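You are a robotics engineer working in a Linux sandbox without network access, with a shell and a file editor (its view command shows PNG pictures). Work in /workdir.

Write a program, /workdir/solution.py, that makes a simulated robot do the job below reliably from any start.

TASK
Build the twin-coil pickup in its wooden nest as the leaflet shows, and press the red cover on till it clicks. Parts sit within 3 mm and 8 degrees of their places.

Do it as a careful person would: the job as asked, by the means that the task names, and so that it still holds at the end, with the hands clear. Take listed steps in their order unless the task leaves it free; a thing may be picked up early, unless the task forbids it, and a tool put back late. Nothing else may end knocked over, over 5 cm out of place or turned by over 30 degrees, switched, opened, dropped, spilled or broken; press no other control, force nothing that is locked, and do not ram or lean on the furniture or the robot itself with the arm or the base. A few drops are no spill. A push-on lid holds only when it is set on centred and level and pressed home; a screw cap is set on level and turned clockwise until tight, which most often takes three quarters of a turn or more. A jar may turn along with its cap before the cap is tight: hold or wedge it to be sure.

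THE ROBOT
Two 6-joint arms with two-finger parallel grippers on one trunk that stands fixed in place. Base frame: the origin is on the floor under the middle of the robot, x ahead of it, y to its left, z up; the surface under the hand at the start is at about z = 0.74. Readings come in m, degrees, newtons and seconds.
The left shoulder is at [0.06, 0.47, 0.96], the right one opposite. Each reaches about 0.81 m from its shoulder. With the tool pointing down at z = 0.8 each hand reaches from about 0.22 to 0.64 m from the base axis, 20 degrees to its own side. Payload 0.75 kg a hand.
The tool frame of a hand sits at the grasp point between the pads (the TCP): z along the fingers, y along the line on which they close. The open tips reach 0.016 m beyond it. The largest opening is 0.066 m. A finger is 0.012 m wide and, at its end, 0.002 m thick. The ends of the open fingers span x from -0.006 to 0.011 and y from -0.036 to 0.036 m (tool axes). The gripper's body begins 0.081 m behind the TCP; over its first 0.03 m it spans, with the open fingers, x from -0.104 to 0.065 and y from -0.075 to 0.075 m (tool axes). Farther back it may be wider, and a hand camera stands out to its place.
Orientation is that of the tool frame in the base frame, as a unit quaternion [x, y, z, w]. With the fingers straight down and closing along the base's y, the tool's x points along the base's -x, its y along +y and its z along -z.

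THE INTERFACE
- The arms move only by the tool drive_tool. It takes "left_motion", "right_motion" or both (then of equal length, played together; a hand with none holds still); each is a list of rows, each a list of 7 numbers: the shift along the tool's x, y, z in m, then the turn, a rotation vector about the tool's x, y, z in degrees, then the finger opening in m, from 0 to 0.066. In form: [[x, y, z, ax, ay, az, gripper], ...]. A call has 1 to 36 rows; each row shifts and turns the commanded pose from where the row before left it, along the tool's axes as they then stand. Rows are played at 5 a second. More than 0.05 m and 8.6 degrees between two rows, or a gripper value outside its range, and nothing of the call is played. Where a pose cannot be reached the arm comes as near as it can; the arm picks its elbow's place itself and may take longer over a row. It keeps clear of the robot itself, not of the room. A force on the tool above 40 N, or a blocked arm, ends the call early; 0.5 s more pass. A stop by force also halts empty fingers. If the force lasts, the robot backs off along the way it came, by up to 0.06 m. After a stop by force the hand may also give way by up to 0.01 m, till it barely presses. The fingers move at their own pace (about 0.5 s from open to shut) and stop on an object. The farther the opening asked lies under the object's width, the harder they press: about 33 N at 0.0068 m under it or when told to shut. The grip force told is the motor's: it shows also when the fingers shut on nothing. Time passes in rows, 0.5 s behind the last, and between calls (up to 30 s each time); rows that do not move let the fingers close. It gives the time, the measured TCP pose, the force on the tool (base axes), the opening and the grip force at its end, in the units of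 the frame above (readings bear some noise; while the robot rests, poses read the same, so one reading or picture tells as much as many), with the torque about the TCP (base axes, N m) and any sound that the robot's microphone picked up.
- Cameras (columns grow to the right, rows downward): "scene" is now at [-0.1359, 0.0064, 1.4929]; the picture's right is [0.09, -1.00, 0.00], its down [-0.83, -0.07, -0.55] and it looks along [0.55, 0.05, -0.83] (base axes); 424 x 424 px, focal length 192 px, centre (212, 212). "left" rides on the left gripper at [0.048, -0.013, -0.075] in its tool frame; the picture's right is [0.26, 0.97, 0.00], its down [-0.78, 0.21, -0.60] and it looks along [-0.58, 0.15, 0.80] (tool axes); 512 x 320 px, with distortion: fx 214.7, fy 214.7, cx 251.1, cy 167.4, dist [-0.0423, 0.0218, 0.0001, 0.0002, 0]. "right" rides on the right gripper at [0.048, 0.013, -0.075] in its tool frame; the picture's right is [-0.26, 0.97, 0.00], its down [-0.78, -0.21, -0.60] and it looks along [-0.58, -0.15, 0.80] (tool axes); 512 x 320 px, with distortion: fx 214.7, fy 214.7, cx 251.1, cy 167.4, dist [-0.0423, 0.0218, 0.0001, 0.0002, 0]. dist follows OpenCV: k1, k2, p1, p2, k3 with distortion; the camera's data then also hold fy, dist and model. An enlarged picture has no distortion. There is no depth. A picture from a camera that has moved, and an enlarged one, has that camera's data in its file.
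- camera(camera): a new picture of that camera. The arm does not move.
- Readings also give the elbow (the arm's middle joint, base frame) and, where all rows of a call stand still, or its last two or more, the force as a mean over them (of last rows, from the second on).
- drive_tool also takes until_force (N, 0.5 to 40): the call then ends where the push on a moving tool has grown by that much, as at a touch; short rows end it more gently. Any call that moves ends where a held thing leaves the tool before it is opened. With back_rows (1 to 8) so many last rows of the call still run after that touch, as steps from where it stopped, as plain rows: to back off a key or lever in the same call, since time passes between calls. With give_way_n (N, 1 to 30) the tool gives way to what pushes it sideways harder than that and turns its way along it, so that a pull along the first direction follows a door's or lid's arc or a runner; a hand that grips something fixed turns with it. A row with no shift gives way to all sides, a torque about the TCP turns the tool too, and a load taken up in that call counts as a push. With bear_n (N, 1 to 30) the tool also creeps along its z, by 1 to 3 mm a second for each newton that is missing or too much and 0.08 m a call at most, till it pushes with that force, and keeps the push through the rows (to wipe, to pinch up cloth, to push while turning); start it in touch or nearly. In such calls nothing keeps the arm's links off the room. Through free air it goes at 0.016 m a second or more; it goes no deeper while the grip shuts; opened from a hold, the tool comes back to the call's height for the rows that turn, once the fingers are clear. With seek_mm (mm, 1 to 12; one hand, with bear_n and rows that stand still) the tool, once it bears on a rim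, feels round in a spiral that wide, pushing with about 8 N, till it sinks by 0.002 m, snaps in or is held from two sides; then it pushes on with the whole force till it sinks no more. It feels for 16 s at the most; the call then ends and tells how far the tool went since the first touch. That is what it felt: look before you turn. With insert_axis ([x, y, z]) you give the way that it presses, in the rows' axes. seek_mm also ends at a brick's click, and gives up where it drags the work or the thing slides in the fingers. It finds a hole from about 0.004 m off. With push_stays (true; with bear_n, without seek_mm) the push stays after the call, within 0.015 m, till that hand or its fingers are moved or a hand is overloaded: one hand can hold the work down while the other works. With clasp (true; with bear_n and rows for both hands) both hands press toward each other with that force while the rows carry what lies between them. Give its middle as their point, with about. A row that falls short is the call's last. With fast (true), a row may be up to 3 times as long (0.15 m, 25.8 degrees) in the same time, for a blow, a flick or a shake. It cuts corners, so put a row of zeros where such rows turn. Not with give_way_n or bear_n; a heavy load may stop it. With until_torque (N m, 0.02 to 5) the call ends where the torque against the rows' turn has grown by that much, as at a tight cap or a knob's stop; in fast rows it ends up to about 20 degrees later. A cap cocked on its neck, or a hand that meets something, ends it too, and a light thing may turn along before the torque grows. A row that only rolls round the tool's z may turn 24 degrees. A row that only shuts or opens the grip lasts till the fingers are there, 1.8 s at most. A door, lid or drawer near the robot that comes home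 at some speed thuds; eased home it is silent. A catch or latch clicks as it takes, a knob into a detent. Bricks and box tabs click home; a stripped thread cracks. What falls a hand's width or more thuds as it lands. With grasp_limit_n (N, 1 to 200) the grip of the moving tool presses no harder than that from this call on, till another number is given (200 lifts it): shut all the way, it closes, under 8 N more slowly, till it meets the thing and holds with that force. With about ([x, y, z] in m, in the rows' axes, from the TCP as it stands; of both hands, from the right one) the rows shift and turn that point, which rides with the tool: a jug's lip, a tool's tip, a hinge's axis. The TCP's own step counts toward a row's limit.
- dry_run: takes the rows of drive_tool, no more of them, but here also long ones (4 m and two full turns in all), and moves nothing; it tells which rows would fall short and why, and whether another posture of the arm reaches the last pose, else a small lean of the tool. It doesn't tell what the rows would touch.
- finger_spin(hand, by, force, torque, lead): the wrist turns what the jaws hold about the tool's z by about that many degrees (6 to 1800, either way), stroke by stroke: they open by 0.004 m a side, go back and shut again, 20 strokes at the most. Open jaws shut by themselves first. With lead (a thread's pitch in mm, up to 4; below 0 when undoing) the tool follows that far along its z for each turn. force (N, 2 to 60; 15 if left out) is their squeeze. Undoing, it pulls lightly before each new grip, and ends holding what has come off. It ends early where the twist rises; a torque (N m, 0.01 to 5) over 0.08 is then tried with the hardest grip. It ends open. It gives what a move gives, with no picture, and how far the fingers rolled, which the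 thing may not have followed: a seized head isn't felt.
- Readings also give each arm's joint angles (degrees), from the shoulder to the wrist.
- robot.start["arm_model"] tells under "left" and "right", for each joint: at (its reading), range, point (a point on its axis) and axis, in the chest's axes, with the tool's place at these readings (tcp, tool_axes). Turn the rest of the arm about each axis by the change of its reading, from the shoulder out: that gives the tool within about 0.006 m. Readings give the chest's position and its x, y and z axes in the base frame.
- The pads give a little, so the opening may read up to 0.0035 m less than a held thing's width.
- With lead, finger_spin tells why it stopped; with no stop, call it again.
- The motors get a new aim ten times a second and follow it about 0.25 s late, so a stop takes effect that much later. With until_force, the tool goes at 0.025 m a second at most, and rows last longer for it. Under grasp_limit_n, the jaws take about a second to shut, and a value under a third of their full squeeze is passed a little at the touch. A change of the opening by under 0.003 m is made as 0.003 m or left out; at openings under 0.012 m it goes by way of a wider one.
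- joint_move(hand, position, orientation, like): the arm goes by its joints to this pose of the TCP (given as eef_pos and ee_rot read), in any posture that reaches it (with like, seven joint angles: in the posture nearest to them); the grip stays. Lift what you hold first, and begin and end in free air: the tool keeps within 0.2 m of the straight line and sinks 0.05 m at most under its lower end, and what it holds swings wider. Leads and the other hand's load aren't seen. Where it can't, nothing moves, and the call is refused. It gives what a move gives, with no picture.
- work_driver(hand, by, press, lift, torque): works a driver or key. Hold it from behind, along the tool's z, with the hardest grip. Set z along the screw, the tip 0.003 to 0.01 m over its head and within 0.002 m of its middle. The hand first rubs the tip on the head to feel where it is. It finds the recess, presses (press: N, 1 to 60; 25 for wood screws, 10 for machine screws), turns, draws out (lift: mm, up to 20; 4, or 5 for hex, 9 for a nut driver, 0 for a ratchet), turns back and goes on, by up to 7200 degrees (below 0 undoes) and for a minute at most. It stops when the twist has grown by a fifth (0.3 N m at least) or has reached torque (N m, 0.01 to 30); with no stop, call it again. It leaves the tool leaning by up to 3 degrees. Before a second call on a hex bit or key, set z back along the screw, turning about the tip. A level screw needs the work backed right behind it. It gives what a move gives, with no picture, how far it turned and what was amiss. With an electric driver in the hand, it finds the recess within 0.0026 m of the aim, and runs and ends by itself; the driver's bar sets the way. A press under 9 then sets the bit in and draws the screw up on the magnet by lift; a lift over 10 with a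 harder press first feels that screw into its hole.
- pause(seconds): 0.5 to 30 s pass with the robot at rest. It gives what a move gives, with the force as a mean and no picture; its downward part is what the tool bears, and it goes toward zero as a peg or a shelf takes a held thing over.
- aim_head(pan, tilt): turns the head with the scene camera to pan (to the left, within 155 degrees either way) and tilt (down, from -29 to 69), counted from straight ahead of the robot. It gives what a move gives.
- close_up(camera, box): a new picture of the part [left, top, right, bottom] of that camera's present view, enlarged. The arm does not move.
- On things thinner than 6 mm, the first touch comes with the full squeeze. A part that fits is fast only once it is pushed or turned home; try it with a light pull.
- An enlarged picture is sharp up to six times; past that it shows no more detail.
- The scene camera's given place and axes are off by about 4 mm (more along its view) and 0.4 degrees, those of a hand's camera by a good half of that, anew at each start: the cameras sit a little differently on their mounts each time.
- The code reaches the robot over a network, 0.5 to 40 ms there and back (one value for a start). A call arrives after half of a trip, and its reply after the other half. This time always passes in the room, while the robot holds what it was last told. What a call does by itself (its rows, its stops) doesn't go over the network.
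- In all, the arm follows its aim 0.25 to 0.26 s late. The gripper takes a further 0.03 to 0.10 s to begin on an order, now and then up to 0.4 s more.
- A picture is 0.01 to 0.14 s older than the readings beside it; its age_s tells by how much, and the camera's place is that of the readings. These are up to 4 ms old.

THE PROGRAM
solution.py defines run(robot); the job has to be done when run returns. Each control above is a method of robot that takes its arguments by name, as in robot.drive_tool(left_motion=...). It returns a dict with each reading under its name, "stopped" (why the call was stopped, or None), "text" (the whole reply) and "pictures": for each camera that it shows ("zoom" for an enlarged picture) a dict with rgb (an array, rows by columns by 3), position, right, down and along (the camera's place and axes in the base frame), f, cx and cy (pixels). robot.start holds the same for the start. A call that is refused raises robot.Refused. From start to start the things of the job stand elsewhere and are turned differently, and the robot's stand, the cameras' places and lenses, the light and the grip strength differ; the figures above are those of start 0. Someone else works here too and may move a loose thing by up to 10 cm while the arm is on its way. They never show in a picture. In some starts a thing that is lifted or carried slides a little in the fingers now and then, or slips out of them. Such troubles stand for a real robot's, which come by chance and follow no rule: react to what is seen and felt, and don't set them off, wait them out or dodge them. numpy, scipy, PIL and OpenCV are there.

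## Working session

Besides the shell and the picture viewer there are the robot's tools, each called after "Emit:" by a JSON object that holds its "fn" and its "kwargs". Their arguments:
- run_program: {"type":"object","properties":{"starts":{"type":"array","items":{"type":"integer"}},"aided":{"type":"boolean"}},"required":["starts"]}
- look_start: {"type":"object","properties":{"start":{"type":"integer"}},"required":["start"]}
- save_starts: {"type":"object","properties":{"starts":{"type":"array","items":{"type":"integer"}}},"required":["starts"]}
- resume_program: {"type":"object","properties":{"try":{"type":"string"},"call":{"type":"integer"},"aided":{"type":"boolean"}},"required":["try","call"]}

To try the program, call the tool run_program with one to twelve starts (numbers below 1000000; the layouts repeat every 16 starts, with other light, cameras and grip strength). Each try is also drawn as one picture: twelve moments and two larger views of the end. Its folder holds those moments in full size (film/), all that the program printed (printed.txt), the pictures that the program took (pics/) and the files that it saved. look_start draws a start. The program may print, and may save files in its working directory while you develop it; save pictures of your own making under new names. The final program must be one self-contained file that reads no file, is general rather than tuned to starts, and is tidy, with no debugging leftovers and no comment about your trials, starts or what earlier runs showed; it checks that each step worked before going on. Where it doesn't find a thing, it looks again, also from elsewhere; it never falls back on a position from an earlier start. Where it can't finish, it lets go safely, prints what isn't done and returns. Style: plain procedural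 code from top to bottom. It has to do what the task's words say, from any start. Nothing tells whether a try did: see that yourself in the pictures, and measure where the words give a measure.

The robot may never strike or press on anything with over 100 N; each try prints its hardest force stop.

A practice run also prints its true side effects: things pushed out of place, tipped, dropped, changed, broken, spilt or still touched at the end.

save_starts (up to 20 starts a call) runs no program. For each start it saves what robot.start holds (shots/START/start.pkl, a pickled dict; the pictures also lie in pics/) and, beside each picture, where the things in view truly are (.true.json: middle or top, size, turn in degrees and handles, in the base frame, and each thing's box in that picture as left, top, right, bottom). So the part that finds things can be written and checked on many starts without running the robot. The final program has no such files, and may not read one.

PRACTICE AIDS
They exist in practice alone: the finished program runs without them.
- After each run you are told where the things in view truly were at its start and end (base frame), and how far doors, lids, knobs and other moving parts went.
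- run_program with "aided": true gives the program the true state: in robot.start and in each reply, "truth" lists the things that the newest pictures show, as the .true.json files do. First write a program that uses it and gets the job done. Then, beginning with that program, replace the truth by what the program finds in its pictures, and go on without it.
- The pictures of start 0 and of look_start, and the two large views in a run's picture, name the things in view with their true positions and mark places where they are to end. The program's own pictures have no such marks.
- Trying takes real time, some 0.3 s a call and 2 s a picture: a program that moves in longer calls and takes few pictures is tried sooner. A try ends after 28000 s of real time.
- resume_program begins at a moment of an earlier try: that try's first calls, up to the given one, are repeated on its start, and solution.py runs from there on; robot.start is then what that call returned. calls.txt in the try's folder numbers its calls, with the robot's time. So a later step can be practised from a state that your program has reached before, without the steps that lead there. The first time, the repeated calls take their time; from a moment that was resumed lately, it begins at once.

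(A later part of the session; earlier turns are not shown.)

Emit:
{"fn": "run_program", "kwargs": {"starts": [1024,1025,1026,1027,1028,1029,1030,1031], "aided": false}}

```text
start 1024: the program ran to its end; ended at 771 s after 489 calls; force stops 0; side effects: none; picture: runs/047_start1024/film.png
truly, at the start (base frame, m): green pickup base middle [0.358, -0.019, 0.762], turned -92.0 degrees; grey bar magnet middle [0.298, -0.211, 0.744], turned -68.0 degrees; wound coil middle [0.549, -0.199, 0.747], turned -120.0 degrees; grey bar magnet middle [0.478, -0.179, 0.744], turned 65.0 degrees; wound coil middle [0.39, -0.213, 0.747], turned -168.0 degrees; steel pole piece middle [0.614, 0.176, 0.75], turned 100.0 degrees; steel pole piece middle [0.63, -0.169, 0.75], turned -125.0 degrees; steel pole piece middle [0.418, 0.168, 0.75], turned 98.0 degrees; steel pole piece middle [0.43, 0.027, 0.75], turned -172.0 degrees; steel pole piece middle [0.33, 0.075, 0.75], turned -76.0 degrees; steel pole piece middle [0.366, 0.162, 0.75], turned -156.0 degrees; red pickup cover middle [0.619, -0.021, 0.754], turned 89.0 degrees; silver knurled nut middle [0.375, 0.255, 0.744], turned -90.0 degrees; silver knurled nut middle [0.435, 0.255, 0.744], turned -90.0 degrees; silver knurled nut middle [0.495, 0.255, 0.744], turned -90.0 degrees; red jack nut middle [0.555, 0.255, 0.744], turned -90.0 degrees
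truly, at the end (base frame, m): green pickup base middle [0.481, -0.054, 0.766], turned -90.0 degrees; wound coil middle [0.469, -0.055, 0.771], turned -89.0 degrees; grey bar magnet middle [0.492, -0.054, 0.76], turned 90.0 degrees; wound coil middle [0.492, -0.055, 0.771], turned 90.0 degrees; steel pole piece middle [0.492, -0.083, 0.774], turned -135.0 degrees; steel pole piece middle [0.492, -0.026, 0.774], turned 105.0 degrees; steel pole piece middle [0.469, -0.065, 0.774], turned -170.0 degrees; steel pole piece middle [0.468, -0.026, 0.774], turned 137.0 degrees; steel pole piece middle [0.493, -0.064, 0.774], turned 70.0 degrees; steel pole piece middle [0.469, -0.083, 0.774], turned -164.0 degrees; steel pole piece middle [0.469, -0.046, 0.774], turned -45.0 degrees; steel pole piece middle [0.492, -0.045, 0.774], turned 62.0 degrees; red pickup cover middle [0.481, -0.054, 0.77], turned 90.0 degrees; tapered control panel middle [0.37, 0.4, 0.751], turned -90.0 degrees; brown carton left bottom flap middle [0.378, -0.565, 0.748], turned to 0.0 degrees (shut 90.0, open 0.0); brown carton front bottom flap middle [0.374, -0.595, 0.742], turned to 0.0 degrees (shut 90.0, open 0.0)
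truly, parts that move: brown carton left bottom flap turns from 90 (shut) to 0 (open) degrees: 0 at the start, 0 to 0 on the way, 0 at the end; brown carton front bottom flap turns from 90 (shut) to 0 (open) degrees: 0 at the start, 0 to 0 on the way, 0 at the end; brown carton left wall turns from 90 (shut) to 0 (open) degrees: 2 at the start, 2 to 2 on the way, 2 at the end
The pickup is built and its cover is pressed home.

start 1025: the program ran to its end; ended at 788 s after 459 calls; force stops 0; side effects: none; picture: runs/047_start1025/film.png
truly, at the start (base frame, m): green pickup base middle [0.312, 0.178, 0.752], turned 143.0 degrees; grey bar magnet middle [0.363, -0.001, 0.744], turned 68.0 degrees; wound coil middle [0.417, -0.194, 0.747], turned -90.0 degrees; grey bar magnet middle [0.354, -0.211, 0.744], turned -97.0 degrees; wound coil middle [0.532, -0.228, 0.747], turned 162.0 degrees; steel pole piece middle [0.562, 0.192, 0.75], turned -31.0 degrees; steel pole piece middle [0.497, -0.008, 0.745], turned 80.0 degrees; steel pole piece middle [0.354, -0.117, 0.75], turned -140.0 degrees; steel pole piece middle [0.616, 0.059, 0.75], turned 62.0 degrees; steel pole piece middle [0.373, -0.205, 0.745], turned 80.0 degrees; steel pole piece middle [0.586, 0.025, 0.75], turned 106.0 degrees; red pickup cover middle [0.568, -0.104, 0.754], turned 92.0 degrees; silver knurled nut middle [0.325, 0.255, 0.744], turned -90.0 degrees; silver knurled nut middle [0.385, 0.255, 0.744], turned -90.0 degrees; red tape gun middle [0.439, -0.378, 0.769], turned 5.0 degrees; silver knurled nut middle [0.445, 0.255, 0.744], turned -90.0 degrees
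truly, at the end (base frame, m): green pickup base middle [0.431, -0.054, 0.766], turned -90.0 degrees; grey bar magnet middle [0.419, -0.054, 0.76], turned 90.0 degrees; wound coil middle [0.42, -0.055, 0.771], turned -90.0 degrees; grey bar magnet middle [0.442, -0.054, 0.76], turned 90.0 degrees; wound coil middle [0.442, -0.055, 0.771], turned -90.0 degrees; steel pole piece middle [0.42, -0.064, 0.774], turned -15.0 degrees; steel pole piece middle [0.442, -0.064, 0.774], turned -79.0 degrees; steel pole piece middle [0.42, -0.083, 0.774], turned 73.0 degrees; steel pole piece middle [0.42, -0.026, 0.774], turned 3.0 degrees; steel pole piece middle [0.442, -0.083, 0.774], turned -166.0 degrees; steel pole piece middle [0.42, -0.045, 0.774], turned 64.0 degrees; steel pole piece middle [0.442, -0.045, 0.774], turned -176.0 degrees; steel pole piece middle [0.442, -0.026, 0.774], turned -22.0 degrees; red pickup cover middle [0.431, -0.054, 0.77], turned 90.0 degrees; tapered control panel middle [0.32, 0.4, 0.751], turned -90.0 degrees; brown carton left bottom flap middle [0.328, -0.565, 0.748], turned to 0.0 degrees (shut 90.0, open 0.0)
truly, parts that move: brown carton left bottom flap turns from 90 (shut) to 0 (open) degrees: 0 at the start, 0 to 0 on the way, 0 at the end; brown carton front bottom flap turns from 90 (shut) to 0 (open) degrees: 0 at the start, 0 to 0 on the way, 0 at the end; brown carton left wall turns from 90 (shut) to 0 (open) degrees: 2 at the start, 2 to 2 on the way, 2 at the end
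The pickup is built and its cover is pressed home.

start 1026: the program ran to its end; ended at 734 s after 460 calls; force stops 0; side effects: none; picture: runs/047_start1026/film.png
truly, at the start (base frame, m): green pickup base middle [0.341, 0.024, 0.757], turned -94.0 degrees; grey bar magnet middle [0.629, -0.087, 0.744], turned 55.0 degrees; wound coil middle [0.388, -0.155, 0.747], turned 150.0 degrees; grey bar magnet middle [0.638, -0.214, 0.744], turned 67.0 degrees; wound coil middle [0.549, -0.181, 0.747], turned 152.0 degrees; steel pole piece middle [0.536, 0.179, 0.75], turned -156.0 degrees; steel pole piece middle [0.624, 0.125, 0.75], turned 26.0 degrees; steel pole piece middle [0.633, -0.038, 0.75], turned 166.0 degrees; steel pole piece middle [0.306, 0.139, 0.75], turned 91.0 degrees; steel pole piece middle [0.433, 0.171, 0.75], turned -38.0 degrees; steel pole piece middle [0.576, 0.209, 0.75], turned 84.0 degrees; steel pole piece middle [0.412, 0.054, 0.75], turned 154.0 degrees; steel pole piece middle [0.394, -0.003, 0.75], turned 174.0 degrees; red pickup cover middle [0.615, 0.043, 0.754], turned -68.0 degrees; silver knurled nut middle [0.375, 0.255, 0.744], turned -90.0 degrees; silver knurled nut middle [0.435, 0.255, 0.744], turned -90.0 degrees
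truly, at the end (base frame, m): green pickup base middle [0.481, -0.056, 0.766], turned -90.0 degrees; wound coil middle [0.493, -0.056, 0.771], turned -90.0 degrees; wound coil middle [0.47, -0.056, 0.771], turned 90.0 degrees; steel pole piece middle [0.469, -0.046, 0.774], turned -109.0 degrees; steel pole piece middle [0.492, -0.046, 0.774], turned 11.0 degrees; steel pole piece middle [0.493, -0.085, 0.774], turned 123.0 degrees; steel pole piece middle [0.492, -0.066, 0.774], turned 53.0 degrees; steel pole piece middle [0.469, -0.027, 0.774], turned -13.0 degrees; steel pole piece middle [0.492, -0.027, 0.774], turned 111.0 degrees; steel pole piece middle [0.469, -0.065, 0.774], turned 65.0 degrees; steel pole piece middle [0.469, -0.084, 0.774], turned -166.0 degrees; red pickup cover middle [0.481, -0.056, 0.77], turned -90.0 degrees; tapered control panel middle [0.37, 0.4, 0.751], turned -90.0 degrees; brown carton left bottom flap middle [0.378, -0.565, 0.748], turned to 0.0 degrees (shut 90.0, open 0.0); brown carton front bottom flap middle [0.374, -0.595, 0.742], turned to 0.0 degrees (shut 90.0, open 0.0); brown carton left wall middle [0.465, -0.565, 0.748], turned to 2.0 degrees (shut 90.0, open 0.0)
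truly, parts that move: brown carton left bottom flap turns from 90 (shut) to 0 (open) degrees: 0 at the start, 0 to 0 on the way, 0 at the end; brown carton front bottom flap turns from 90 (shut) to 0 (open) degrees: 0 at the start, 0 to 0 on the way, 0 at the end; brown carton left wall turns from 90 (shut) to 0 (open) degrees: 2 at the start, 2 to 2 on the way, 2 at the end
The pickup is built and its cover is pressed home.

start 1027: the program ran to its end; ended at 758 s after 483 calls; force stops 0; side effects: none; picture: runs/047_start1027/film.png
truly, at the start (base frame, m): green pickup base middle [0.34, 0.219, 0.752], turned 48.0 degrees; grey bar magnet middle [0.413, 0.125, 0.744], turned -129.0 degrees; wound coil middle [0.35, -0.103, 0.747], turned -132.0 degrees; grey bar magnet middle [0.48, -0.082, 0.744], turned 159.0 degrees; wound coil middle [0.596, -0.107, 0.747], turned 64.0 degrees; steel pole piece middle [0.327, 0.02, 0.75], turned 55.0 degrees; steel pole piece middle [0.397, 0.0, 0.75], turned -157.0 degrees; steel pole piece middle [0.334, 0.123, 0.75], turned -49.0 degrees; steel pole piece middle [0.46, 0.296, 0.75], turned -36.0 degrees; steel pole piece middle [0.308, -0.019, 0.75], turned 18.0 degrees; steel pole piece middle [0.406, 0.037, 0.75], turned 112.0 degrees; steel pole piece middle [0.6, 0.289, 0.75], turned -60.0 degrees; steel pole piece middle [0.424, -0.147, 0.75], turned -45.0 degrees; red pickup cover middle [0.615, 0.078, 0.754], turned 122.0 degrees; red tape gun middle [0.489, -0.278, 0.769], turned 5.0 degrees; silver knurled nut middle [0.375, 0.355, 0.744], turned -90.0 degrees
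truly, at the end (base frame, m): green pickup base middle [0.481, 0.044, 0.766], turned 90.0 degrees; grey bar magnet middle [0.47, 0.044, 0.76], turned -90.0 degrees; wound coil middle [0.492, 0.045, 0.771], turned -90.0 degrees; grey bar magnet middle [0.492, 0.044, 0.76], turned -90.0 degrees; wound coil middle [0.469, 0.045, 0.771], turned 90.0 degrees; steel pole piece middle [0.469, 0.035, 0.774], turned 75.0 degrees; steel pole piece middle [0.492, 0.073, 0.774], turned 135.0 degrees; steel pole piece middle [0.469, 0.054, 0.774], turned -36.0 degrees; steel pole piece middle [0.492, 0.017, 0.774], turned -145.0 degrees; steel pole piece middle [0.492, 0.035, 0.774], turned 35.0 degrees; steel pole piece middle [0.469, 0.073, 0.774], turned 163.0 degrees; steel pole piece middle [0.492, 0.054, 0.774], turned -61.0 degrees; steel pole piece middle [0.469, 0.016, 0.774], turned -75.0 degrees; red pickup cover middle [0.481, 0.044, 0.77], turned 90.0 degrees; tapered control panel middle [0.37, 0.5, 0.751], turned -90.0 degrees; brown carton left bottom flap middle [0.378, -0.465, 0.748], turned to 0.0 degrees (shut 90.0, open 0.0)
truly, parts that move: brown carton left bottom flap turns from 90 (shut) to 0 (open) degrees: 0 at the start, 0 to 0 on the way, 0 at the end; brown carton front bottom flap turns from 90 (shut) to 0 (open) degrees: 0 at the start, 0 to 0 on the way, 0 at the end; brown carton left wall turns from 90 (shut) to 0 (open) degrees: 2 at the start, 2 to 2 on the way, 2 at the end
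The pickup is built and its cover is pressed home.

start 1028: the program ran to its end; ended at 664 s after 422 calls; force stops 0; side effects: none; picture: runs/047_start1028/film.png
truly, at the start (base frame, m): green pickup base middle [0.323, -0.119, 0.759], turned 45.0 degrees; grey bar magnet middle [0.595, -0.233, 0.744], turned 47.0 degrees; wound coil middle [0.37, -0.245, 0.747], turned -5.0 degrees; grey bar magnet middle [0.278, -0.22, 0.744], turned -120.0 degrees; wound coil middle [0.516, -0.221, 0.747], turned -91.0 degrees; steel pole piece middle [0.555, -0.118, 0.75], turned -84.0 degrees; steel pole piece middle [0.6, 0.1, 0.75], turned -149.0 degrees; steel pole piece middle [0.358, 0.144, 0.75], turned -160.0 degrees; steel pole piece middle [0.259, 0.073, 0.75], turned -41.0 degrees; steel pole piece middle [0.588, -0.151, 0.75], turned -1.0 degrees; steel pole piece middle [0.343, 0.1, 0.75], turned 112.0 degrees; steel pole piece middle [0.558, 0.159, 0.75], turned 118.0 degrees; steel pole piece middle [0.52, -0.125, 0.75], turned -28.0 degrees; red pickup cover middle [0.574, -0.011, 0.754], turned -113.0 degrees; silver knurled nut middle [0.325, 0.255, 0.744], turned -90.0 degrees; silver knurled nut middle [0.385, 0.255, 0.744], turned -90.0 degrees
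truly, at the end (base frame, m): green pickup base middle [0.431, -0.054, 0.766], turned -90.0 degrees; wound coil middle [0.442, -0.055, 0.771], turned -90.0 degrees; grey bar magnet middle [0.419, -0.055, 0.76], turned 90.0 degrees; wound coil middle [0.419, -0.054, 0.771], turned -90.0 degrees; steel pole piece middle [0.418, -0.083, 0.774], turned 167.0 degrees; steel pole piece middle [0.442, -0.026, 0.774], turned 165.0 degrees; steel pole piece middle [0.442, -0.045, 0.774], turned -163.0 degrees; steel pole piece middle [0.442, -0.064, 0.774], turned -140.0 degrees; steel pole piece middle [0.419, -0.064, 0.774], turned -4.0 degrees; steel pole piece middle [0.419, -0.045, 0.774], turned 71.0 degrees; steel pole piece middle [0.419, -0.026, 0.774], turned 105.0 degrees; steel pole piece middle [0.442, -0.083, 0.774], turned -150.0 degrees; red pickup cover middle [0.431, -0.054, 0.77], turned -90.0 degrees; tapered control panel middle [0.32, 0.4, 0.751], turned -90.0 degrees; brown carton left bottom flap middle [0.328, -0.565, 0.748], turned to 0.0 degrees (shut 90.0, open 0.0); brown carton front bottom flap middle [0.324, -0.595, 0.742], turned to 0.0 degrees (shut 90.0, open 0.0)
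truly, parts that move: brown carton left bottom flap turns from 90 (shut) to 0 (open) degrees: 0 at the start, 0 to 0 on the way, 0 at the end; brown carton front bottom flap turns from 90 (shut) to 0 (open) degrees: 0 at the start, 0 to 0 on the way, 0 at the end
The pickup is built and its cover is pressed home.

start 1029: the program ran to its end; ended at 725 s after 462 calls; force stops 0; side effects: none; picture: runs/047_start1029/film.png
truly, at the start (base frame, m): green pickup base middle [0.317, -0.173, 0.752], turned -47.0 degrees; grey bar magnet middle [0.287, 0.138, 0.744], turned 104.0 degrees; wound coil middle [0.455, -0.159, 0.747], turned -142.0 degrees; grey bar magnet middle [0.356, -0.118, 0.744], turned -153.0 degrees; wound coil middle [0.568, -0.12, 0.747], turned 111.0 degrees; steel pole piece middle [0.502, 0.193, 0.75], turned -155.0 degrees; steel pole piece middle [0.386, 0.242, 0.75], turned -23.0 degrees; steel pole piece middle [0.614, 0.17, 0.75], turned -103.0 degrees; red pickup cover middle [0.545, 0.032, 0.754], turned 81.0 degrees; silver knurled nut middle [0.385, 0.305, 0.744], turned -90.0 degrees; silver knurled nut middle [0.325, 0.305, 0.744], turned -90.0 degrees; silver knurled nut middle [0.445, 0.305, 0.744], turned -90.0 degrees; red jack nut middle [0.505, 0.305, 0.744], turned -90.0 degrees; tapered control panel middle [0.32, 0.45, 0.751], turned -90.0 degrees; red tape gun middle [0.439, -0.328, 0.769], turned 5.0 degrees; black skirted knob middle [0.535, 0.512, 0.749], turned -90.0 degrees
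truly, at the end (base frame, m): green pickup base middle [0.431, -0.006, 0.766], turned -90.0 degrees; wound coil middle [0.42, -0.006, 0.771], turned 90.0 degrees; wound coil middle [0.442, -0.006, 0.771], turned 90.0 degrees; steel pole piece middle [0.419, 0.004, 0.774], turned -132.0 degrees; steel pole piece middle [0.442, 0.003, 0.774], turned -135.0 degrees; steel pole piece middle [0.42, -0.034, 0.774], turned -169.0 degrees; steel pole piece middle [0.419, 0.022, 0.774], turned -164.0 degrees; steel pole piece middle [0.442, 0.023, 0.774], turned -135.0 degrees; steel pole piece middle [0.442, -0.015, 0.774], turned -136.0 degrees; steel pole piece middle [0.42, -0.015, 0.774], turned -157.0 degrees; steel pole piece middle [0.442, -0.034, 0.774], turned 17.0 degrees; red pickup cover middle [0.431, -0.006, 0.77], turned 90.0 degrees; tapered control panel middle [0.32, 0.45, 0.751], turned -90.0 degrees; brown carton left bottom flap middle [0.328, -0.515, 0.748], turned to 0.0 degrees (shut 90.0, open 0.0); brown carton front bottom flap middle [0.324, -0.545, 0.742], turned to 0.0 degrees (shut 90.0, open 0.0); brown carton left wall middle [0.415, -0.515, 0.748], turned to 2.0 degrees (shut 90.0, open 0.0)
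truly, parts that move: brown carton left bottom flap turns from 90 (shut) to 0 (open) degrees: 0 at the start, 0 to 0 on the way, 0 at the end; brown carton front bottom flap turns from 90 (shut) to 0 (open) degrees: 0 at the start, 0 to 0 on the way, 0 at the end; brown carton left wall turns from 90 (shut) to 0 (open) degrees: 2 at the start, 2 to 2 on the way, 2 at the end; brown carton left top flap turns from 90 (shut) to 0 (open) degrees: 0 at the start, 0 to 0 on the way, 0 at the end
The pickup is built and its cover is pressed home.

start 1030: the program ran to its end; ended at 805 s after 516 calls; force stops 0; side effects: none; picture: runs/047_start1030/film.png
truly, at the start (base frame, m): green pickup base middle [0.408, -0.189, 0.757], turned 52.0 degrees; grey bar magnet middle [0.681, -0.247, 0.744], turned 146.0 degrees; wound coil middle [0.47, -0.295, 0.747], turned 179.0 degrees; grey bar magnet middle [0.496, -0.026, 0.744], turned 8.0 degrees; wound coil middle [0.596, -0.241, 0.747], turned -81.0 degrees; steel pole piece middle [0.405, 0.031, 0.75], turned -51.0 degrees; steel pole piece middle [0.36, -0.042, 0.75], turned -67.0 degrees; steel pole piece middle [0.419, -0.037, 0.75], turned 90.0 degrees; steel pole piece middle [0.414, -0.007, 0.75], turned -113.0 degrees; steel pole piece middle [0.37, 0.083, 0.75], turned -18.0 degrees; steel pole piece middle [0.385, 0.115, 0.75], turned -18.0 degrees; steel pole piece middle [0.65, 0.101, 0.75], turned 79.0 degrees; red pickup cover middle [0.675, -0.099, 0.754], turned -88.0 degrees; silver knurled nut middle [0.425, 0.205, 0.744], turned -90.0 degrees; silver knurled nut middle [0.485, 0.205, 0.744], turned -90.0 degrees; silver knurled nut middle [0.545, 0.205, 0.744], turned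 -90.0 degrees
truly, at the end (base frame, m): green pickup base middle [0.531, -0.104, 0.766], turned -90.0 degrees; grey bar magnet middle [0.519, -0.104, 0.76], turned -90.0 degrees; wound coil middle [0.542, -0.104, 0.771], turned 90.0 degrees; wound coil middle [0.519, -0.104, 0.771], turned -90.0 degrees; steel pole piece middle [0.542, -0.133, 0.774], turned -74.0 degrees; steel pole piece middle [0.542, -0.095, 0.774], turned -18.0 degrees; steel pole piece middle [0.519, -0.095, 0.774], turned 0.0 degrees; steel pole piece middle [0.542, -0.114, 0.774], turned -135.0 degrees; steel pole piece middle [0.519, -0.075, 0.774], turned -69.0 degrees; steel pole piece middle [0.519, -0.114, 0.774], turned -75.0 degrees; steel pole piece middle [0.519, -0.133, 0.774], turned -35.0 degrees; steel pole piece middle [0.542, -0.076, 0.774], turned 35.0 degrees; red pickup cover middle [0.531, -0.104, 0.77], turned -90.0 degrees; tapered control panel middle [0.42, 0.35, 0.751], turned -90.0 degrees; brown carton left bottom flap middle [0.428, -0.615, 0.748], turned to 0.0 degrees (shut 90.0, open 0.0); brown carton front bottom flap middle [0.424, -0.645, 0.742], turned to 0.0 degrees (shut 90.0, open 0.0)
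truly, parts that move: brown carton left bottom flap turns from 90 (shut) to 0 (open) degrees: 0 at the start, 0 to 0 on the way, 0 at the end; brown carton front bottom flap turns from 90 (shut) to 0 (open) degrees: 0 at the start, 0 to 0 on the way, 0 at the end; brown carton left wall turns from 90 (shut) to 0 (open) degrees: 2 at the start, 2 to 2 on the way, 2 at the end
The pickup is built and its cover is pressed home.

start 1031: the program ran to its end; ended at 757 s after 447 calls; force stops 0; side effects: none; picture: runs/047_start1031/film.png
truly, at the start (base frame, m): green pickup base middle [0.392, 0.226, 0.758], turned -129.0 degrees; grey bar magnet middle [0.459, 0.035, 0.744], turned -159.0 degrees; wound coil middle [0.539, -0.192, 0.747], turned -21.0 degrees; grey bar magnet middle [0.424, -0.215, 0.744], turned -27.0 degrees; wound coil middle [0.348, 0.023, 0.747], turned 13.0 degrees; steel pole piece middle [0.36, -0.151, 0.75], turned -34.0 degrees; steel pole piece middle [0.378, 0.125, 0.745], turned -87.0 degrees; steel pole piece middle [0.318, 0.095, 0.75], turned 171.0 degrees; steel pole piece middle [0.59, 0.045, 0.75], turned 123.0 degrees; steel pole piece middle [0.634, 0.103, 0.75], turned -2.0 degrees; steel pole piece middle [0.417, -0.166, 0.75], turned 139.0 degrees; steel pole piece middle [0.307, -0.095, 0.75], turned -102.0 degrees; steel pole piece middle [0.537, -0.08, 0.75], turned -101.0 degrees; red pickup cover middle [0.598, -0.061, 0.754], turned 99.0 degrees; silver knurled nut middle [0.375, 0.255, 0.744], turned -90.0 degrees; silver knurled nut middle [0.495, 0.255, 0.744], turned -90.0 degrees
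truly, at the end (base frame, m): green pickup base middle [0.48, -0.054, 0.766], turned 90.0 degrees; grey bar magnet middle [0.492, -0.055, 0.76], turned -91.0 degrees; wound coil middle [0.469, -0.054, 0.771], turned 90.0 degrees; grey bar magnet middle [0.468, -0.054, 0.76], turned 90.0 degrees; wound coil middle [0.492, -0.054, 0.771], turned 90.0 degrees; steel pole piece middle [0.469, -0.082, 0.774], turned -130.0 degrees; steel pole piece middle [0.492, -0.026, 0.774], turned -44.0 degrees; steel pole piece middle [0.492, -0.045, 0.774], turned 97.0 degrees; steel pole piece middle [0.469, -0.044, 0.774], turned 94.0 degrees; steel pole piece middle [0.469, -0.025, 0.774], turned -30.0 degrees; steel pole piece middle [0.492, -0.083, 0.774], turned 16.0 degrees; steel pole piece middle [0.492, -0.064, 0.774], turned 159.0 degrees; steel pole piece middle [0.469, -0.063, 0.774], turned -105.0 degrees; red pickup cover middle [0.48, -0.054, 0.77], turned 90.0 degrees; tapered control panel middle [0.37, 0.4, 0.751], turned -90.0 degrees; brown carton left bottom flap middle [0.378, -0.565, 0.748], turned to 0.0 degrees (shut 90.0, open 0.0)
truly, parts that move: brown carton left bottom flap turns from 90 (shut) to 0 (open) degrees: 0 at the start, 0 to 0 on the way, 0 at the end; brown carton front bottom flap turns from 90 (shut) to 0 (open) degrees: 0 at the start, 0 to 0 on the way, 0 at the end
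The pickup is built and its cover is pressed home.
```

```bash
cd /workdir; cmp solution.py final_047.py
```

```text
(no output)
```

Emit:
{"fn": "run_program", "kwargs": {"starts": [1032,1033,1034,1035,1036,1037,1038,1039], "aided": false}}

```text
start 1032: the program ran to its end; ended at 751 s after 448 calls; force stops 0; side effects: none; picture: runs/048_start1032/film.png
truly, at the start (base frame, m): green pickup base middle [0.328, -0.153, 0.752], turned -53.0 degrees; grey bar magnet middle [0.257, 0.064, 0.744], turned 104.0 degrees; wound coil middle [0.533, -0.144, 0.747], turned -77.0 degrees; grey bar magnet middle [0.357, -0.013, 0.744], turned -115.0 degrees; wound coil middle [0.588, 0.115, 0.747], turned 88.0 degrees; steel pole piece middle [0.333, 0.056, 0.75], turned 129.0 degrees; steel pole piece middle [0.475, 0.252, 0.75], turned -17.0 degrees; steel pole piece middle [0.335, 0.085, 0.75], turned 33.0 degrees; steel pole piece middle [0.506, 0.253, 0.75], turned 77.0 degrees; steel pole piece middle [0.324, 0.167, 0.75], turned 152.0 degrees; steel pole piece middle [0.354, 0.24, 0.75], turned 99.0 degrees; steel pole piece middle [0.486, -0.05, 0.75], turned 146.0 degrees; steel pole piece middle [0.302, 0.123, 0.75], turned -177.0 degrees; red pickup cover middle [0.538, -0.017, 0.754], turned -92.0 degrees; silver knurled nut middle [0.325, 0.305, 0.744], turned -90.0 degrees; silver knurled nut middle [0.385, 0.305, 0.744], turned -90.0 degrees
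truly, at the end (base frame, m): green pickup base middle [0.431, -0.004, 0.766], turned 90.0 degrees; wound coil middle [0.42, -0.005, 0.771], turned -90.0 degrees; grey bar magnet middle [0.442, -0.004, 0.76], turned -90.0 degrees; wound coil middle [0.442, -0.005, 0.771], turned 90.0 degrees; steel pole piece middle [0.419, -0.014, 0.774], turned 69.0 degrees; steel pole piece middle [0.419, 0.005, 0.774], turned -122.0 degrees; steel pole piece middle [0.419, -0.033, 0.774], turned -45.0 degrees; steel pole piece middle [0.442, 0.005, 0.774], turned 62.0 degrees; steel pole piece middle [0.42, 0.024, 0.774], turned -176.0 degrees; steel pole piece middle [0.442, 0.024, 0.774], turned 110.0 degrees; steel pole piece middle [0.442, -0.033, 0.774], turned 135.0 degrees; steel pole piece middle [0.442, -0.014, 0.774], turned 104.0 degrees; red pickup cover middle [0.431, -0.004, 0.77], turned -90.0 degrees; tapered control panel middle [0.32, 0.45, 0.751], turned -90.0 degrees; brown carton left bottom flap middle [0.328, -0.515, 0.748], turned to 0.0 degrees (shut 90.0, open 0.0); brown carton front bottom flap middle [0.324, -0.545, 0.742], turned to 0.0 degrees (shut 90.0, open 0.0)
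truly, parts that move: brown carton left bottom flap turns from 90 (shut) to 0 (open) degrees: 0 at the start, 0 to 0 on the way, 0 at the end; brown carton front bottom flap turns from 90 (shut) to 0 (open) degrees: 0 at the start, 0 to 0 on the way, 0 at the end
The pickup is built and its cover is pressed home.

start 1033: the program ran to its end; ended at 755 s after 492 calls; force stops 1, the hardest at 48 N; side effects: none; picture: runs/048_start1033/film.png
truly, at the start (base frame, m): green pickup base middle [0.291, 0.175, 0.752], turned -72.0 degrees; grey bar magnet middle [0.351, 0.022, 0.744], turned 89.0 degrees; wound coil middle [0.566, -0.131, 0.747], turned -51.0 degrees; grey bar magnet middle [0.294, -0.132, 0.744], turned -14.0 degrees; wound coil middle [0.428, -0.057, 0.747], turned -5.0 degrees; steel pole piece middle [0.294, -0.109, 0.745], turned 166.0 degrees; steel pole piece middle [0.545, 0.326, 0.75], turned -73.0 degrees; steel pole piece middle [0.307, -0.068, 0.75], turned 29.0 degrees; steel pole piece middle [0.374, 0.306, 0.75], turned 99.0 degrees; steel pole piece middle [0.465, 0.278, 0.75], turned -56.0 degrees; steel pole piece middle [0.55, 0.053, 0.75], turned 17.0 degrees; steel pole piece middle [0.33, 0.024, 0.75], turned -101.0 degrees; steel pole piece middle [0.523, -0.019, 0.75], turned -70.0 degrees; red pickup cover middle [0.577, 0.147, 0.754], turned -120.0 degrees; silver knurled nut middle [0.445, 0.355, 0.744], turned -90.0 degrees; silver knurled nut middle [0.385, 0.355, 0.744], turned -90.0 degrees
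truly, at the end (base frame, m): wound coil middle [0.442, 0.044, 0.771], turned -90.0 degrees; wound coil middle [0.419, 0.045, 0.771], turned 90.0 degrees; steel pole piece middle [0.442, 0.015, 0.774], turned 117.0 degrees; steel pole piece middle [0.442, 0.073, 0.774], turned -77.0 degrees; steel pole piece middle [0.419, 0.054, 0.774], turned 59.0 degrees; steel pole piece middle [0.442, 0.035, 0.774], turned -43.0 degrees; steel pole piece middle [0.419, 0.073, 0.774], turned -51.0 degrees; steel pole piece middle [0.419, 0.035, 0.774], turned -14.0 degrees; steel pole piece middle [0.442, 0.054, 0.774], turned -81.0 degrees; steel pole piece middle [0.419, 0.016, 0.774], turned -137.0 degrees; red pickup cover middle [0.431, 0.044, 0.77], turned -90.0 degrees; tapered control panel middle [0.32, 0.5, 0.751], turned -90.0 degrees; brown carton left bottom flap middle [0.328, -0.465, 0.748], turned to 0.0 degrees (shut 90.0, open 0.0); brown carton front bottom flap middle [0.324, -0.495, 0.742], turned to 0.0 degrees (shut 90.0, open 0.0); brown carton left wall middle [0.415, -0.465, 0.748], turned to 2.0 degrees (shut 90.0, open 0.0); silver knurled nut middle [0.385, 0.355, 0.744], turned -90.0 degrees
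truly, parts that move: brown carton left bottom flap turns from 90 (shut) to 0 (open) degrees: 0 at the start, 0 to 0 on the way, 0 at the end; brown carton front bottom flap turns from 90 (shut) to 0 (open) degrees: 0 at the start, 0 to 0 on the way, 0 at the end; brown carton left wall turns from 90 (shut) to 0 (open) degrees: 2 at the start, 2 to 2 on the way, 2 at the end
The pickup is built and its cover is pressed home.

start 1034: the program ran to its end; ended at 835 s after 516 calls; force stops 0; side effects: none; picture: runs/048_start1034/film.png
truly, at the start (base frame, m): green pickup base middle [0.342, 0.074, 0.761], turned -78.0 degrees; grey bar magnet middle [0.328, -0.04, 0.744], turned 119.0 degrees; wound coil middle [0.547, 0.061, 0.747], turned 171.0 degrees; grey bar magnet middle [0.465, -0.066, 0.744], turned 94.0 degrees; wound coil middle [0.517, -0.086, 0.747], turned -75.0 degrees; steel pole piece middle [0.341, 0.185, 0.75], turned -5.0 degrees; steel pole piece middle [0.575, 0.136, 0.75], turned -66.0 degrees; steel pole piece middle [0.589, -0.025, 0.75], turned 174.0 degrees; steel pole piece middle [0.51, 0.164, 0.75], turned -173.0 degrees; steel pole piece middle [0.396, -0.018, 0.75], turned -149.0 degrees; steel pole piece middle [0.469, -0.009, 0.75], turned -98.0 degrees; steel pole piece middle [0.505, 0.126, 0.75], turned 167.0 degrees; red pickup cover middle [0.565, 0.315, 0.754], turned -102.0 degrees; red tape gun middle [0.439, -0.228, 0.769], turned 5.0 degrees; silver knurled nut middle [0.385, 0.405, 0.744], turned -90.0 degrees; silver knurled nut middle [0.325, 0.405, 0.744], turned -90.0 degrees
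truly, at the end (base frame, m): green pickup base middle [0.43, 0.094, 0.766], turned 90.0 degrees; wound coil middle [0.418, 0.095, 0.771], turned 90.0 degrees; grey bar magnet middle [0.442, 0.094, 0.76], turned 90.0 degrees; wound coil middle [0.441, 0.095, 0.771], turned 90.0 degrees; steel pole piece middle [0.418, 0.123, 0.774], turned 15.0 degrees; steel pole piece middle [0.441, 0.104, 0.774], turned -132.0 degrees; steel pole piece middle [0.418, 0.066, 0.774], turned -132.0 degrees; steel pole piece middle [0.418, 0.085, 0.774], turned 170.0 degrees; steel pole piece middle [0.441, 0.085, 0.774], turned -166.0 degrees; steel pole piece middle [0.441, 0.123, 0.774], turned -24.0 degrees; steel pole piece middle [0.441, 0.067, 0.774], turned -130.0 degrees; steel pole piece middle [0.418, 0.104, 0.774], turned 152.0 degrees; red pickup cover middle [0.43, 0.094, 0.77], turned 90.0 degrees; brown carton left bottom flap middle [0.328, -0.415, 0.748], turned to 0.0 degrees (shut 90.0, open 0.0); tapered control panel middle [0.32, 0.55, 0.751], turned -90.0 degrees; brown carton front bottom flap middle [0.324, -0.445, 0.742], turned to 0.0 degrees (shut 90.0, open 0.0)
truly, parts that move: brown carton left bottom flap turns from 90 (shut) to 0 (open) degrees: 0 at the start, 0 to 0 on the way, 0 at the end; brown carton front bottom flap turns from 90 (shut) to 0 (open) degrees: 0 at the start, 0 to 0 on the way, 0 at the end; brown carton left wall turns from 90 (shut) to 0 (open) degrees: 2 at the start, 2 to 2 on the way, 2 at the end; brown carton left top flap turns from 90 (shut) to 0 (open) degrees: 0 at the start, 0 to 0 on the way, 0 at the end
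The pickup is built and its cover is pressed home.

start 1035: the program ran to its end; ended at 748 s after 448 calls; force stops 0; side effects: none; picture: runs/048_start1035/film.png
truly, at the start (base frame, m): green pickup base middle [0.601, 0.113, 0.752], turned -100.0 degrees; grey bar magnet middle [0.56, -0.254, 0.744], turned 155.0 degrees; wound coil middle [0.369, -0.235, 0.747], turned -65.0 degrees; grey bar magnet middle [0.379, 0.025, 0.744], turned 38.0 degrees; wound coil middle [0.532, -0.16, 0.747], turned 24.0 degrees; steel pole piece middle [0.319, -0.027, 0.75], turned 17.0 degrees; steel pole piece middle [0.306, 0.105, 0.75], turned -70.0 degrees; steel pole piece middle [0.632, -0.212, 0.75], turned -2.0 degrees; steel pole piece middle [0.35, 0.084, 0.75], turned 6.0 degrees; steel pole piece middle [0.378, -0.141, 0.75], turned 67.0 degrees; steel pole piece middle [0.333, -0.123, 0.75], turned 164.0 degrees; steel pole piece middle [0.429, -0.156, 0.75], turned 78.0 degrees; steel pole piece middle [0.394, -0.052, 0.75], turned -163.0 degrees; red pickup cover middle [0.582, -0.016, 0.754], turned -93.0 degrees; silver knurled nut middle [0.375, 0.255, 0.744], turned -90.0 degrees; silver knurled nut middle [0.435, 0.255, 0.744], turned -90.0 degrees
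truly, at the end (base frame, m): green pickup base middle [0.481, -0.054, 0.766], turned -90.0 degrees; grey bar magnet middle [0.492, -0.054, 0.76], turned -90.0 degrees; wound coil middle [0.492, -0.054, 0.771], turned -90.0 degrees; grey bar magnet middle [0.469, -0.054, 0.76], turned 90.0 degrees; wound coil middle [0.469, -0.054, 0.771], turned 90.0 degrees; steel pole piece middle [0.492, -0.044, 0.774], turned -115.0 degrees; steel pole piece middle [0.492, -0.026, 0.774], turned -137.0 degrees; steel pole piece middle [0.492, -0.083, 0.774], turned -45.0 degrees; steel pole piece middle [0.469, -0.026, 0.774], turned 67.0 degrees; steel pole piece middle [0.469, -0.083, 0.774], turned 95.0 degrees; steel pole piece middle [0.468, -0.045, 0.774], turned 58.0 degrees; steel pole piece middle [0.492, -0.064, 0.774], turned -15.0 degrees; steel pole piece middle [0.469, -0.064, 0.774], turned 106.0 degrees; red pickup cover middle [0.481, -0.054, 0.77], turned -90.0 degrees; tapered control panel middle [0.37, 0.4, 0.751], turned -90.0 degrees; brown carton left bottom flap middle [0.378, -0.565, 0.748], turned to 0.0 degrees (shut 90.0, open 0.0)
truly, parts that move: brown carton left bottom flap turns from 90 (shut) to 0 (open) degrees: 0 at the start, 0 to 0 on the way, 0 at the end; brown carton front bottom flap turns from 90 (shut) to 0 (open) degrees: 0 at the start, 0 to 0 on the way, 0 at the end
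The pickup is built and its cover is pressed home.

start 1036: the program ran to its end; ended at 735 s after 451 calls; force stops 0; side effects: none; picture: runs/048_start1036/film.png
truly, at the start (base frame, m): green pickup base middle [0.312, -0.021, 0.757], turned 81.0 degrees; grey bar magnet middle [0.442, -0.175, 0.744], turned 179.0 degrees; wound coil middle [0.483, -0.112, 0.747], turned -2.0 degrees; grey bar magnet middle [0.414, -0.044, 0.744], turned 115.0 degrees; wound coil middle [0.587, -0.147, 0.747], turned 106.0 degrees; steel pole piece middle [0.383, -0.182, 0.75], turned 162.0 degrees; steel pole piece middle [0.632, 0.248, 0.75], turned 158.0 degrees; steel pole piece middle [0.423, 0.013, 0.75], turned -25.0 degrees; steel pole piece middle [0.328, 0.07, 0.75], turned -149.0 degrees; steel pole piece middle [0.358, 0.193, 0.75], turned 19.0 degrees; steel pole piece middle [0.363, 0.07, 0.75], turned -24.0 degrees; steel pole piece middle [0.302, -0.143, 0.75], turned 76.0 degrees; steel pole piece middle [0.325, 0.155, 0.75], turned 152.0 degrees; red pickup cover middle [0.588, -0.025, 0.754], turned 6.0 degrees; silver knurled nut middle [0.375, 0.305, 0.744], turned -90.0 degrees; silver knurled nut middle [0.435, 0.305, 0.744], turned -90.0 degrees
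truly, at the end (base frame, m): green pickup base middle [0.481, -0.004, 0.766], turned 90.0 degrees; wound coil middle [0.469, -0.004, 0.771], turned 90.0 degrees; wound coil middle [0.492, -0.005, 0.771], turned 90.0 degrees; steel pole piece middle [0.492, -0.033, 0.774], turned 46.0 degrees; steel pole piece middle [0.492, 0.024, 0.774], turned 148.0 degrees; steel pole piece middle [0.492, -0.014, 0.774], turned -3.0 degrees; steel pole piece middle [0.469, -0.014, 0.774], turned 118.0 degrees; steel pole piece middle [0.469, 0.024, 0.774], turned 44.0 degrees; steel pole piece middle [0.469, -0.033, 0.774], turned -115.0 degrees; steel pole piece middle [0.492, 0.005, 0.774], turned 15.0 degrees; steel pole piece middle [0.47, 0.005, 0.774], turned -174.0 degrees; red pickup cover middle [0.481, -0.004, 0.77], turned 90.0 degrees; tapered control panel middle [0.37, 0.45, 0.751], turned -90.0 degrees; brown carton left bottom flap middle [0.378, -0.515, 0.748], turned to 0.0 degrees (shut 90.0, open 0.0); brown carton front bottom flap middle [0.374, -0.545, 0.742], turned to 0.0 degrees (shut 90.0, open 0.0); brown carton left wall middle [0.465, -0.515, 0.748], turned to 2.0 degrees (shut 90.0, open 0.0)
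truly, parts that move: brown carton left bottom flap turns from 90 (shut) to 0 (open) degrees: 0 at the start, 0 to 0 on the way, 0 at the end; brown carton front bottom flap turns from 90 (shut) to 0 (open) degrees: 0 at the start, 0 to 0 on the way, 0 at the end; brown carton left wall turns from 90 (shut) to 0 (open) degrees: 2 at the start, 2 to 2 on the way, 2 at the end
The pickup is built and its cover is pressed home.

start 1037: the program ran to its end; ended at 707 s after 420 calls; force stops 0; side effects: none; picture: runs/048_start1037/film.png
truly, at the start (base frame, m): green pickup base middle [0.313, -0.005, 0.762], turned -90.0 degrees; grey bar magnet middle [0.282, -0.202, 0.744], turned -138.0 degrees; wound coil middle [0.423, -0.164, 0.747], turned 127.0 degrees; grey bar magnet middle [0.292, -0.092, 0.744], turned -178.0 degrees; wound coil middle [0.533, -0.183, 0.747], turned 106.0 degrees; steel pole piece middle [0.489, 0.223, 0.75], turned -94.0 degrees; steel pole piece middle [0.376, -0.009, 0.75], turned 50.0 degrees; steel pole piece middle [0.557, 0.149, 0.75], turned -50.0 degrees; steel pole piece middle [0.439, 0.244, 0.75], turned 153.0 degrees; steel pole piece middle [0.349, -0.088, 0.75], turned -45.0 degrees; steel pole piece middle [0.326, -0.177, 0.745], turned -48.0 degrees; steel pole piece middle [0.381, 0.078, 0.75], turned -87.0 degrees; red pickup cover middle [0.532, 0.023, 0.754], turned 142.0 degrees; silver knurled nut middle [0.325, 0.305, 0.744], turned -90.0 degrees; silver knurled nut middle [0.385, 0.305, 0.744], turned -90.0 degrees; silver knurled nut middle [0.445, 0.305, 0.744], turned -90.0 degrees
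truly, at the end (base frame, m): green pickup base middle [0.43, -0.006, 0.766], turned -90.0 degrees; wound coil middle [0.441, -0.006, 0.771], turned 90.0 degrees; wound coil middle [0.419, -0.006, 0.771], turned 89.0 degrees; steel pole piece middle [0.419, 0.022, 0.774], turned -95.0 degrees; steel pole piece middle [0.419, -0.035, 0.774], turned 45.0 degrees; steel pole piece middle [0.418, 0.004, 0.774], turned -49.0 degrees; steel pole piece middle [0.442, 0.004, 0.774], turned 35.0 degrees; steel pole piece middle [0.419, -0.016, 0.774], turned -166.0 degrees; steel pole piece middle [0.442, 0.023, 0.774], turned -105.0 degrees; steel pole piece middle [0.441, -0.016, 0.774], turned 107.0 degrees; steel pole piece middle [0.442, -0.034, 0.774], turned 165.0 degrees; red pickup cover middle [0.43, -0.006, 0.77], turned 90.0 degrees; tapered control panel middle [0.32, 0.45, 0.751], turned -90.0 degrees; brown carton left bottom flap middle [0.328, -0.515, 0.748], turned to 0.0 degrees (shut 90.0, open 0.0); brown carton front bottom flap middle [0.324, -0.545, 0.742], turned to 0.0 degrees (shut 90.0, open 0.0); brown carton left wall middle [0.415, -0.515, 0.748], turned to 2.0 degrees (shut 90.0, open 0.0)
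truly, parts that move: brown carton left bottom flap turns from 90 (shut) to 0 (open) degrees: 0 at the start, 0 to 0 on the way, 0 at the end; brown carton front bottom flap turns from 90 (shut) to 0 (open) degrees: 0 at the start, 0 to 0 on the way, 0 at the end; brown carton left wall turns from 90 (shut) to 0 (open) degrees: 2 at the start, 2 to 2 on the way, 2 at the end
The pickup is built and its cover is pressed home.

start 1038: the program ran to its end; ended at 743 s after 460 calls; force stops 0; side effects: none; picture: runs/048_start1038/film.png
truly, at the start (base frame, m): green pickup base middle [0.371, -0.004, 0.76], turned -108.0 degrees; grey bar magnet middle [0.365, -0.198, 0.744], turned -112.0 degrees; wound coil middle [0.45, -0.235, 0.747], turned -89.0 degrees; grey bar magnet middle [0.317, -0.018, 0.744], turned -95.0 degrees; wound coil middle [0.595, -0.2, 0.747], turned -123.0 degrees; steel pole piece middle [0.407, -0.145, 0.75], turned -23.0 degrees; steel pole piece middle [0.387, 0.085, 0.75], turned 124.0 degrees; steel pole piece middle [0.581, 0.177, 0.75], turned -17.0 degrees; steel pole piece middle [0.305, -0.114, 0.75], turned 111.0 degrees; steel pole piece middle [0.441, 0.203, 0.75], turned 104.0 degrees; steel pole piece middle [0.499, 0.208, 0.75], turned -89.0 degrees; steel pole piece middle [0.285, -0.051, 0.75], turned -144.0 degrees; red pickup cover middle [0.59, -0.002, 0.754], turned -85.0 degrees; red tape gun middle [0.489, -0.378, 0.769], turned 5.0 degrees; brown carton left wall middle [0.465, -0.565, 0.748], turned to 2.0 degrees (shut 90.0, open 0.0); brown carton left bottom flap middle [0.378, -0.565, 0.748], turned to 0.0 degrees (shut 90.0, open 0.0)
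truly, at the end (base frame, m): green pickup base middle [0.481, -0.054, 0.766], turned -90.0 degrees; grey bar magnet middle [0.469, -0.054, 0.76], turned 90.0 degrees; wound coil middle [0.469, -0.055, 0.771], turned -90.0 degrees; grey bar magnet middle [0.492, -0.054, 0.76], turned -90.0 degrees; wound coil middle [0.492, -0.055, 0.771], turned -90.0 degrees; steel pole piece middle [0.468, -0.064, 0.774], turned -108.0 degrees; steel pole piece middle [0.492, -0.083, 0.774], turned 135.0 degrees; steel pole piece middle [0.492, -0.064, 0.774], turned 96.0 degrees; steel pole piece middle [0.469, -0.026, 0.774], turned -3.0 degrees; steel pole piece middle [0.492, -0.046, 0.774], turned 7.0 degrees; steel pole piece middle [0.468, -0.045, 0.774], turned 135.0 degrees; steel pole piece middle [0.492, -0.026, 0.774], turned -28.0 degrees; steel pole piece middle [0.468, -0.083, 0.774], turned 127.0 degrees; red pickup cover middle [0.481, -0.054, 0.77], turned -90.0 degrees; tapered control panel middle [0.37, 0.4, 0.751], turned -90.0 degrees; brown carton left bottom flap middle [0.378, -0.565, 0.748], turned to 0.0 degrees (shut 90.0, open 0.0)
truly, parts that move: brown carton left wall turns from 90 (shut) to 0 (open) degrees: 2 at the start, 2 to 2 on the way, 2 at the end; brown carton left bottom flap turns from 90 (shut) to 0 (open) degrees: 0 at the start, 0 to 0 on the way, 0 at the end; brown carton front bottom flap turns from 90 (shut) to 0 (open) degrees: 0 at the start, 0 to 0 on the way, 0 at the end; brown carton left top flap turns from 90 (shut) to 0 (open) degrees: 0 at the start, 0 to 0 on the way, 0 at the end
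The pickup is built and its cover is pressed home.

start 1039: the program ran to its end; ended at 680 s after 419 calls; force stops 0; side effects: none; picture: runs/048_start1039/film.png
truly, at the start (base frame, m): green pickup base middle [0.284, 0.156, 0.758], turned -129.0 degrees; grey bar magnet middle [0.292, -0.105, 0.744], turned -170.0 degrees; wound coil middle [0.365, 0.009, 0.747], turned -13.0 degrees; grey bar magnet middle [0.433, -0.103, 0.744], turned 20.0 degrees; wound coil middle [0.551, -0.088, 0.747], turned -124.0 degrees; steel pole piece middle [0.516, 0.198, 0.75], turned -131.0 degrees; steel pole piece middle [0.459, 0.327, 0.75], turned 22.0 degrees; steel pole piece middle [0.546, 0.361, 0.75], turned -3.0 degrees; steel pole piece middle [0.567, 0.259, 0.75], turned 82.0 degrees; steel pole piece middle [0.583, 0.303, 0.75], turned -65.0 degrees; steel pole piece middle [0.574, 0.017, 0.75], turned -3.0 degrees; steel pole piece middle [0.591, 0.107, 0.75], turned -65.0 degrees; red pickup cover middle [0.523, 0.114, 0.754], turned -81.0 degrees; silver knurled nut middle [0.445, 0.405, 0.744], turned -90.0 degrees; silver knurled nut middle [0.385, 0.405, 0.744], turned -90.0 degrees; red jack nut middle [0.505, 0.405, 0.744], turned -90.0 degrees
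truly, at the end (base frame, m): green pickup base middle [0.43, 0.095, 0.766], turned -90.0 degrees; wound coil middle [0.419, 0.095, 0.771], turned -90.0 degrees; wound coil middle [0.442, 0.094, 0.771], turned -90.0 degrees; steel pole piece middle [0.418, 0.067, 0.774], turned 48.0 degrees; steel pole piece middle [0.442, 0.104, 0.774], turned -133.0 degrees; steel pole piece middle [0.418, 0.123, 0.774], turned 45.0 degrees; steel pole piece middle [0.442, 0.123, 0.774], turned -16.0 degrees; steel pole piece middle [0.442, 0.085, 0.774], turned 102.0 degrees; steel pole piece middle [0.418, 0.085, 0.774], turned -46.0 degrees; steel pole piece middle [0.442, 0.066, 0.774], turned -39.0 degrees; steel pole piece middle [0.418, 0.104, 0.774], turned -104.0 degrees; red pickup cover middle [0.43, 0.095, 0.77], turned -90.0 degrees; brown carton left bottom flap middle [0.328, -0.415, 0.748], turned to 0.0 degrees (shut 90.0, open 0.0); brown carton front bottom flap middle [0.324, -0.445, 0.742], turned to 0.0 degrees (shut 90.0, open 0.0); tapered control panel middle [0.32, 0.55, 0.751], turned -90.0 degrees; silver knurled nut middle [0.385, 0.405, 0.744], turned -90.0 degrees
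truly, parts that move: brown carton left bottom flap turns from 90 (shut) to 0 (open) degrees: 0 at the start, 0 to 0 on the way, 0 at the end; brown carton front bottom flap turns from 90 (shut) to 0 (open) degrees: 0 at the start, 0 to 0 on the way, 0 at the end; brown carton left wall turns from 90 (shut) to 0 (open) degrees: 2 at the start, 2 to 2 on the way, 2 at the end; brown carton left top flap turns from 90 (shut) to 0 (open) degrees: 0 at the start, 0 to 0 on the way, 0 at the end
The pickup is built and its cover is pressed home.
```

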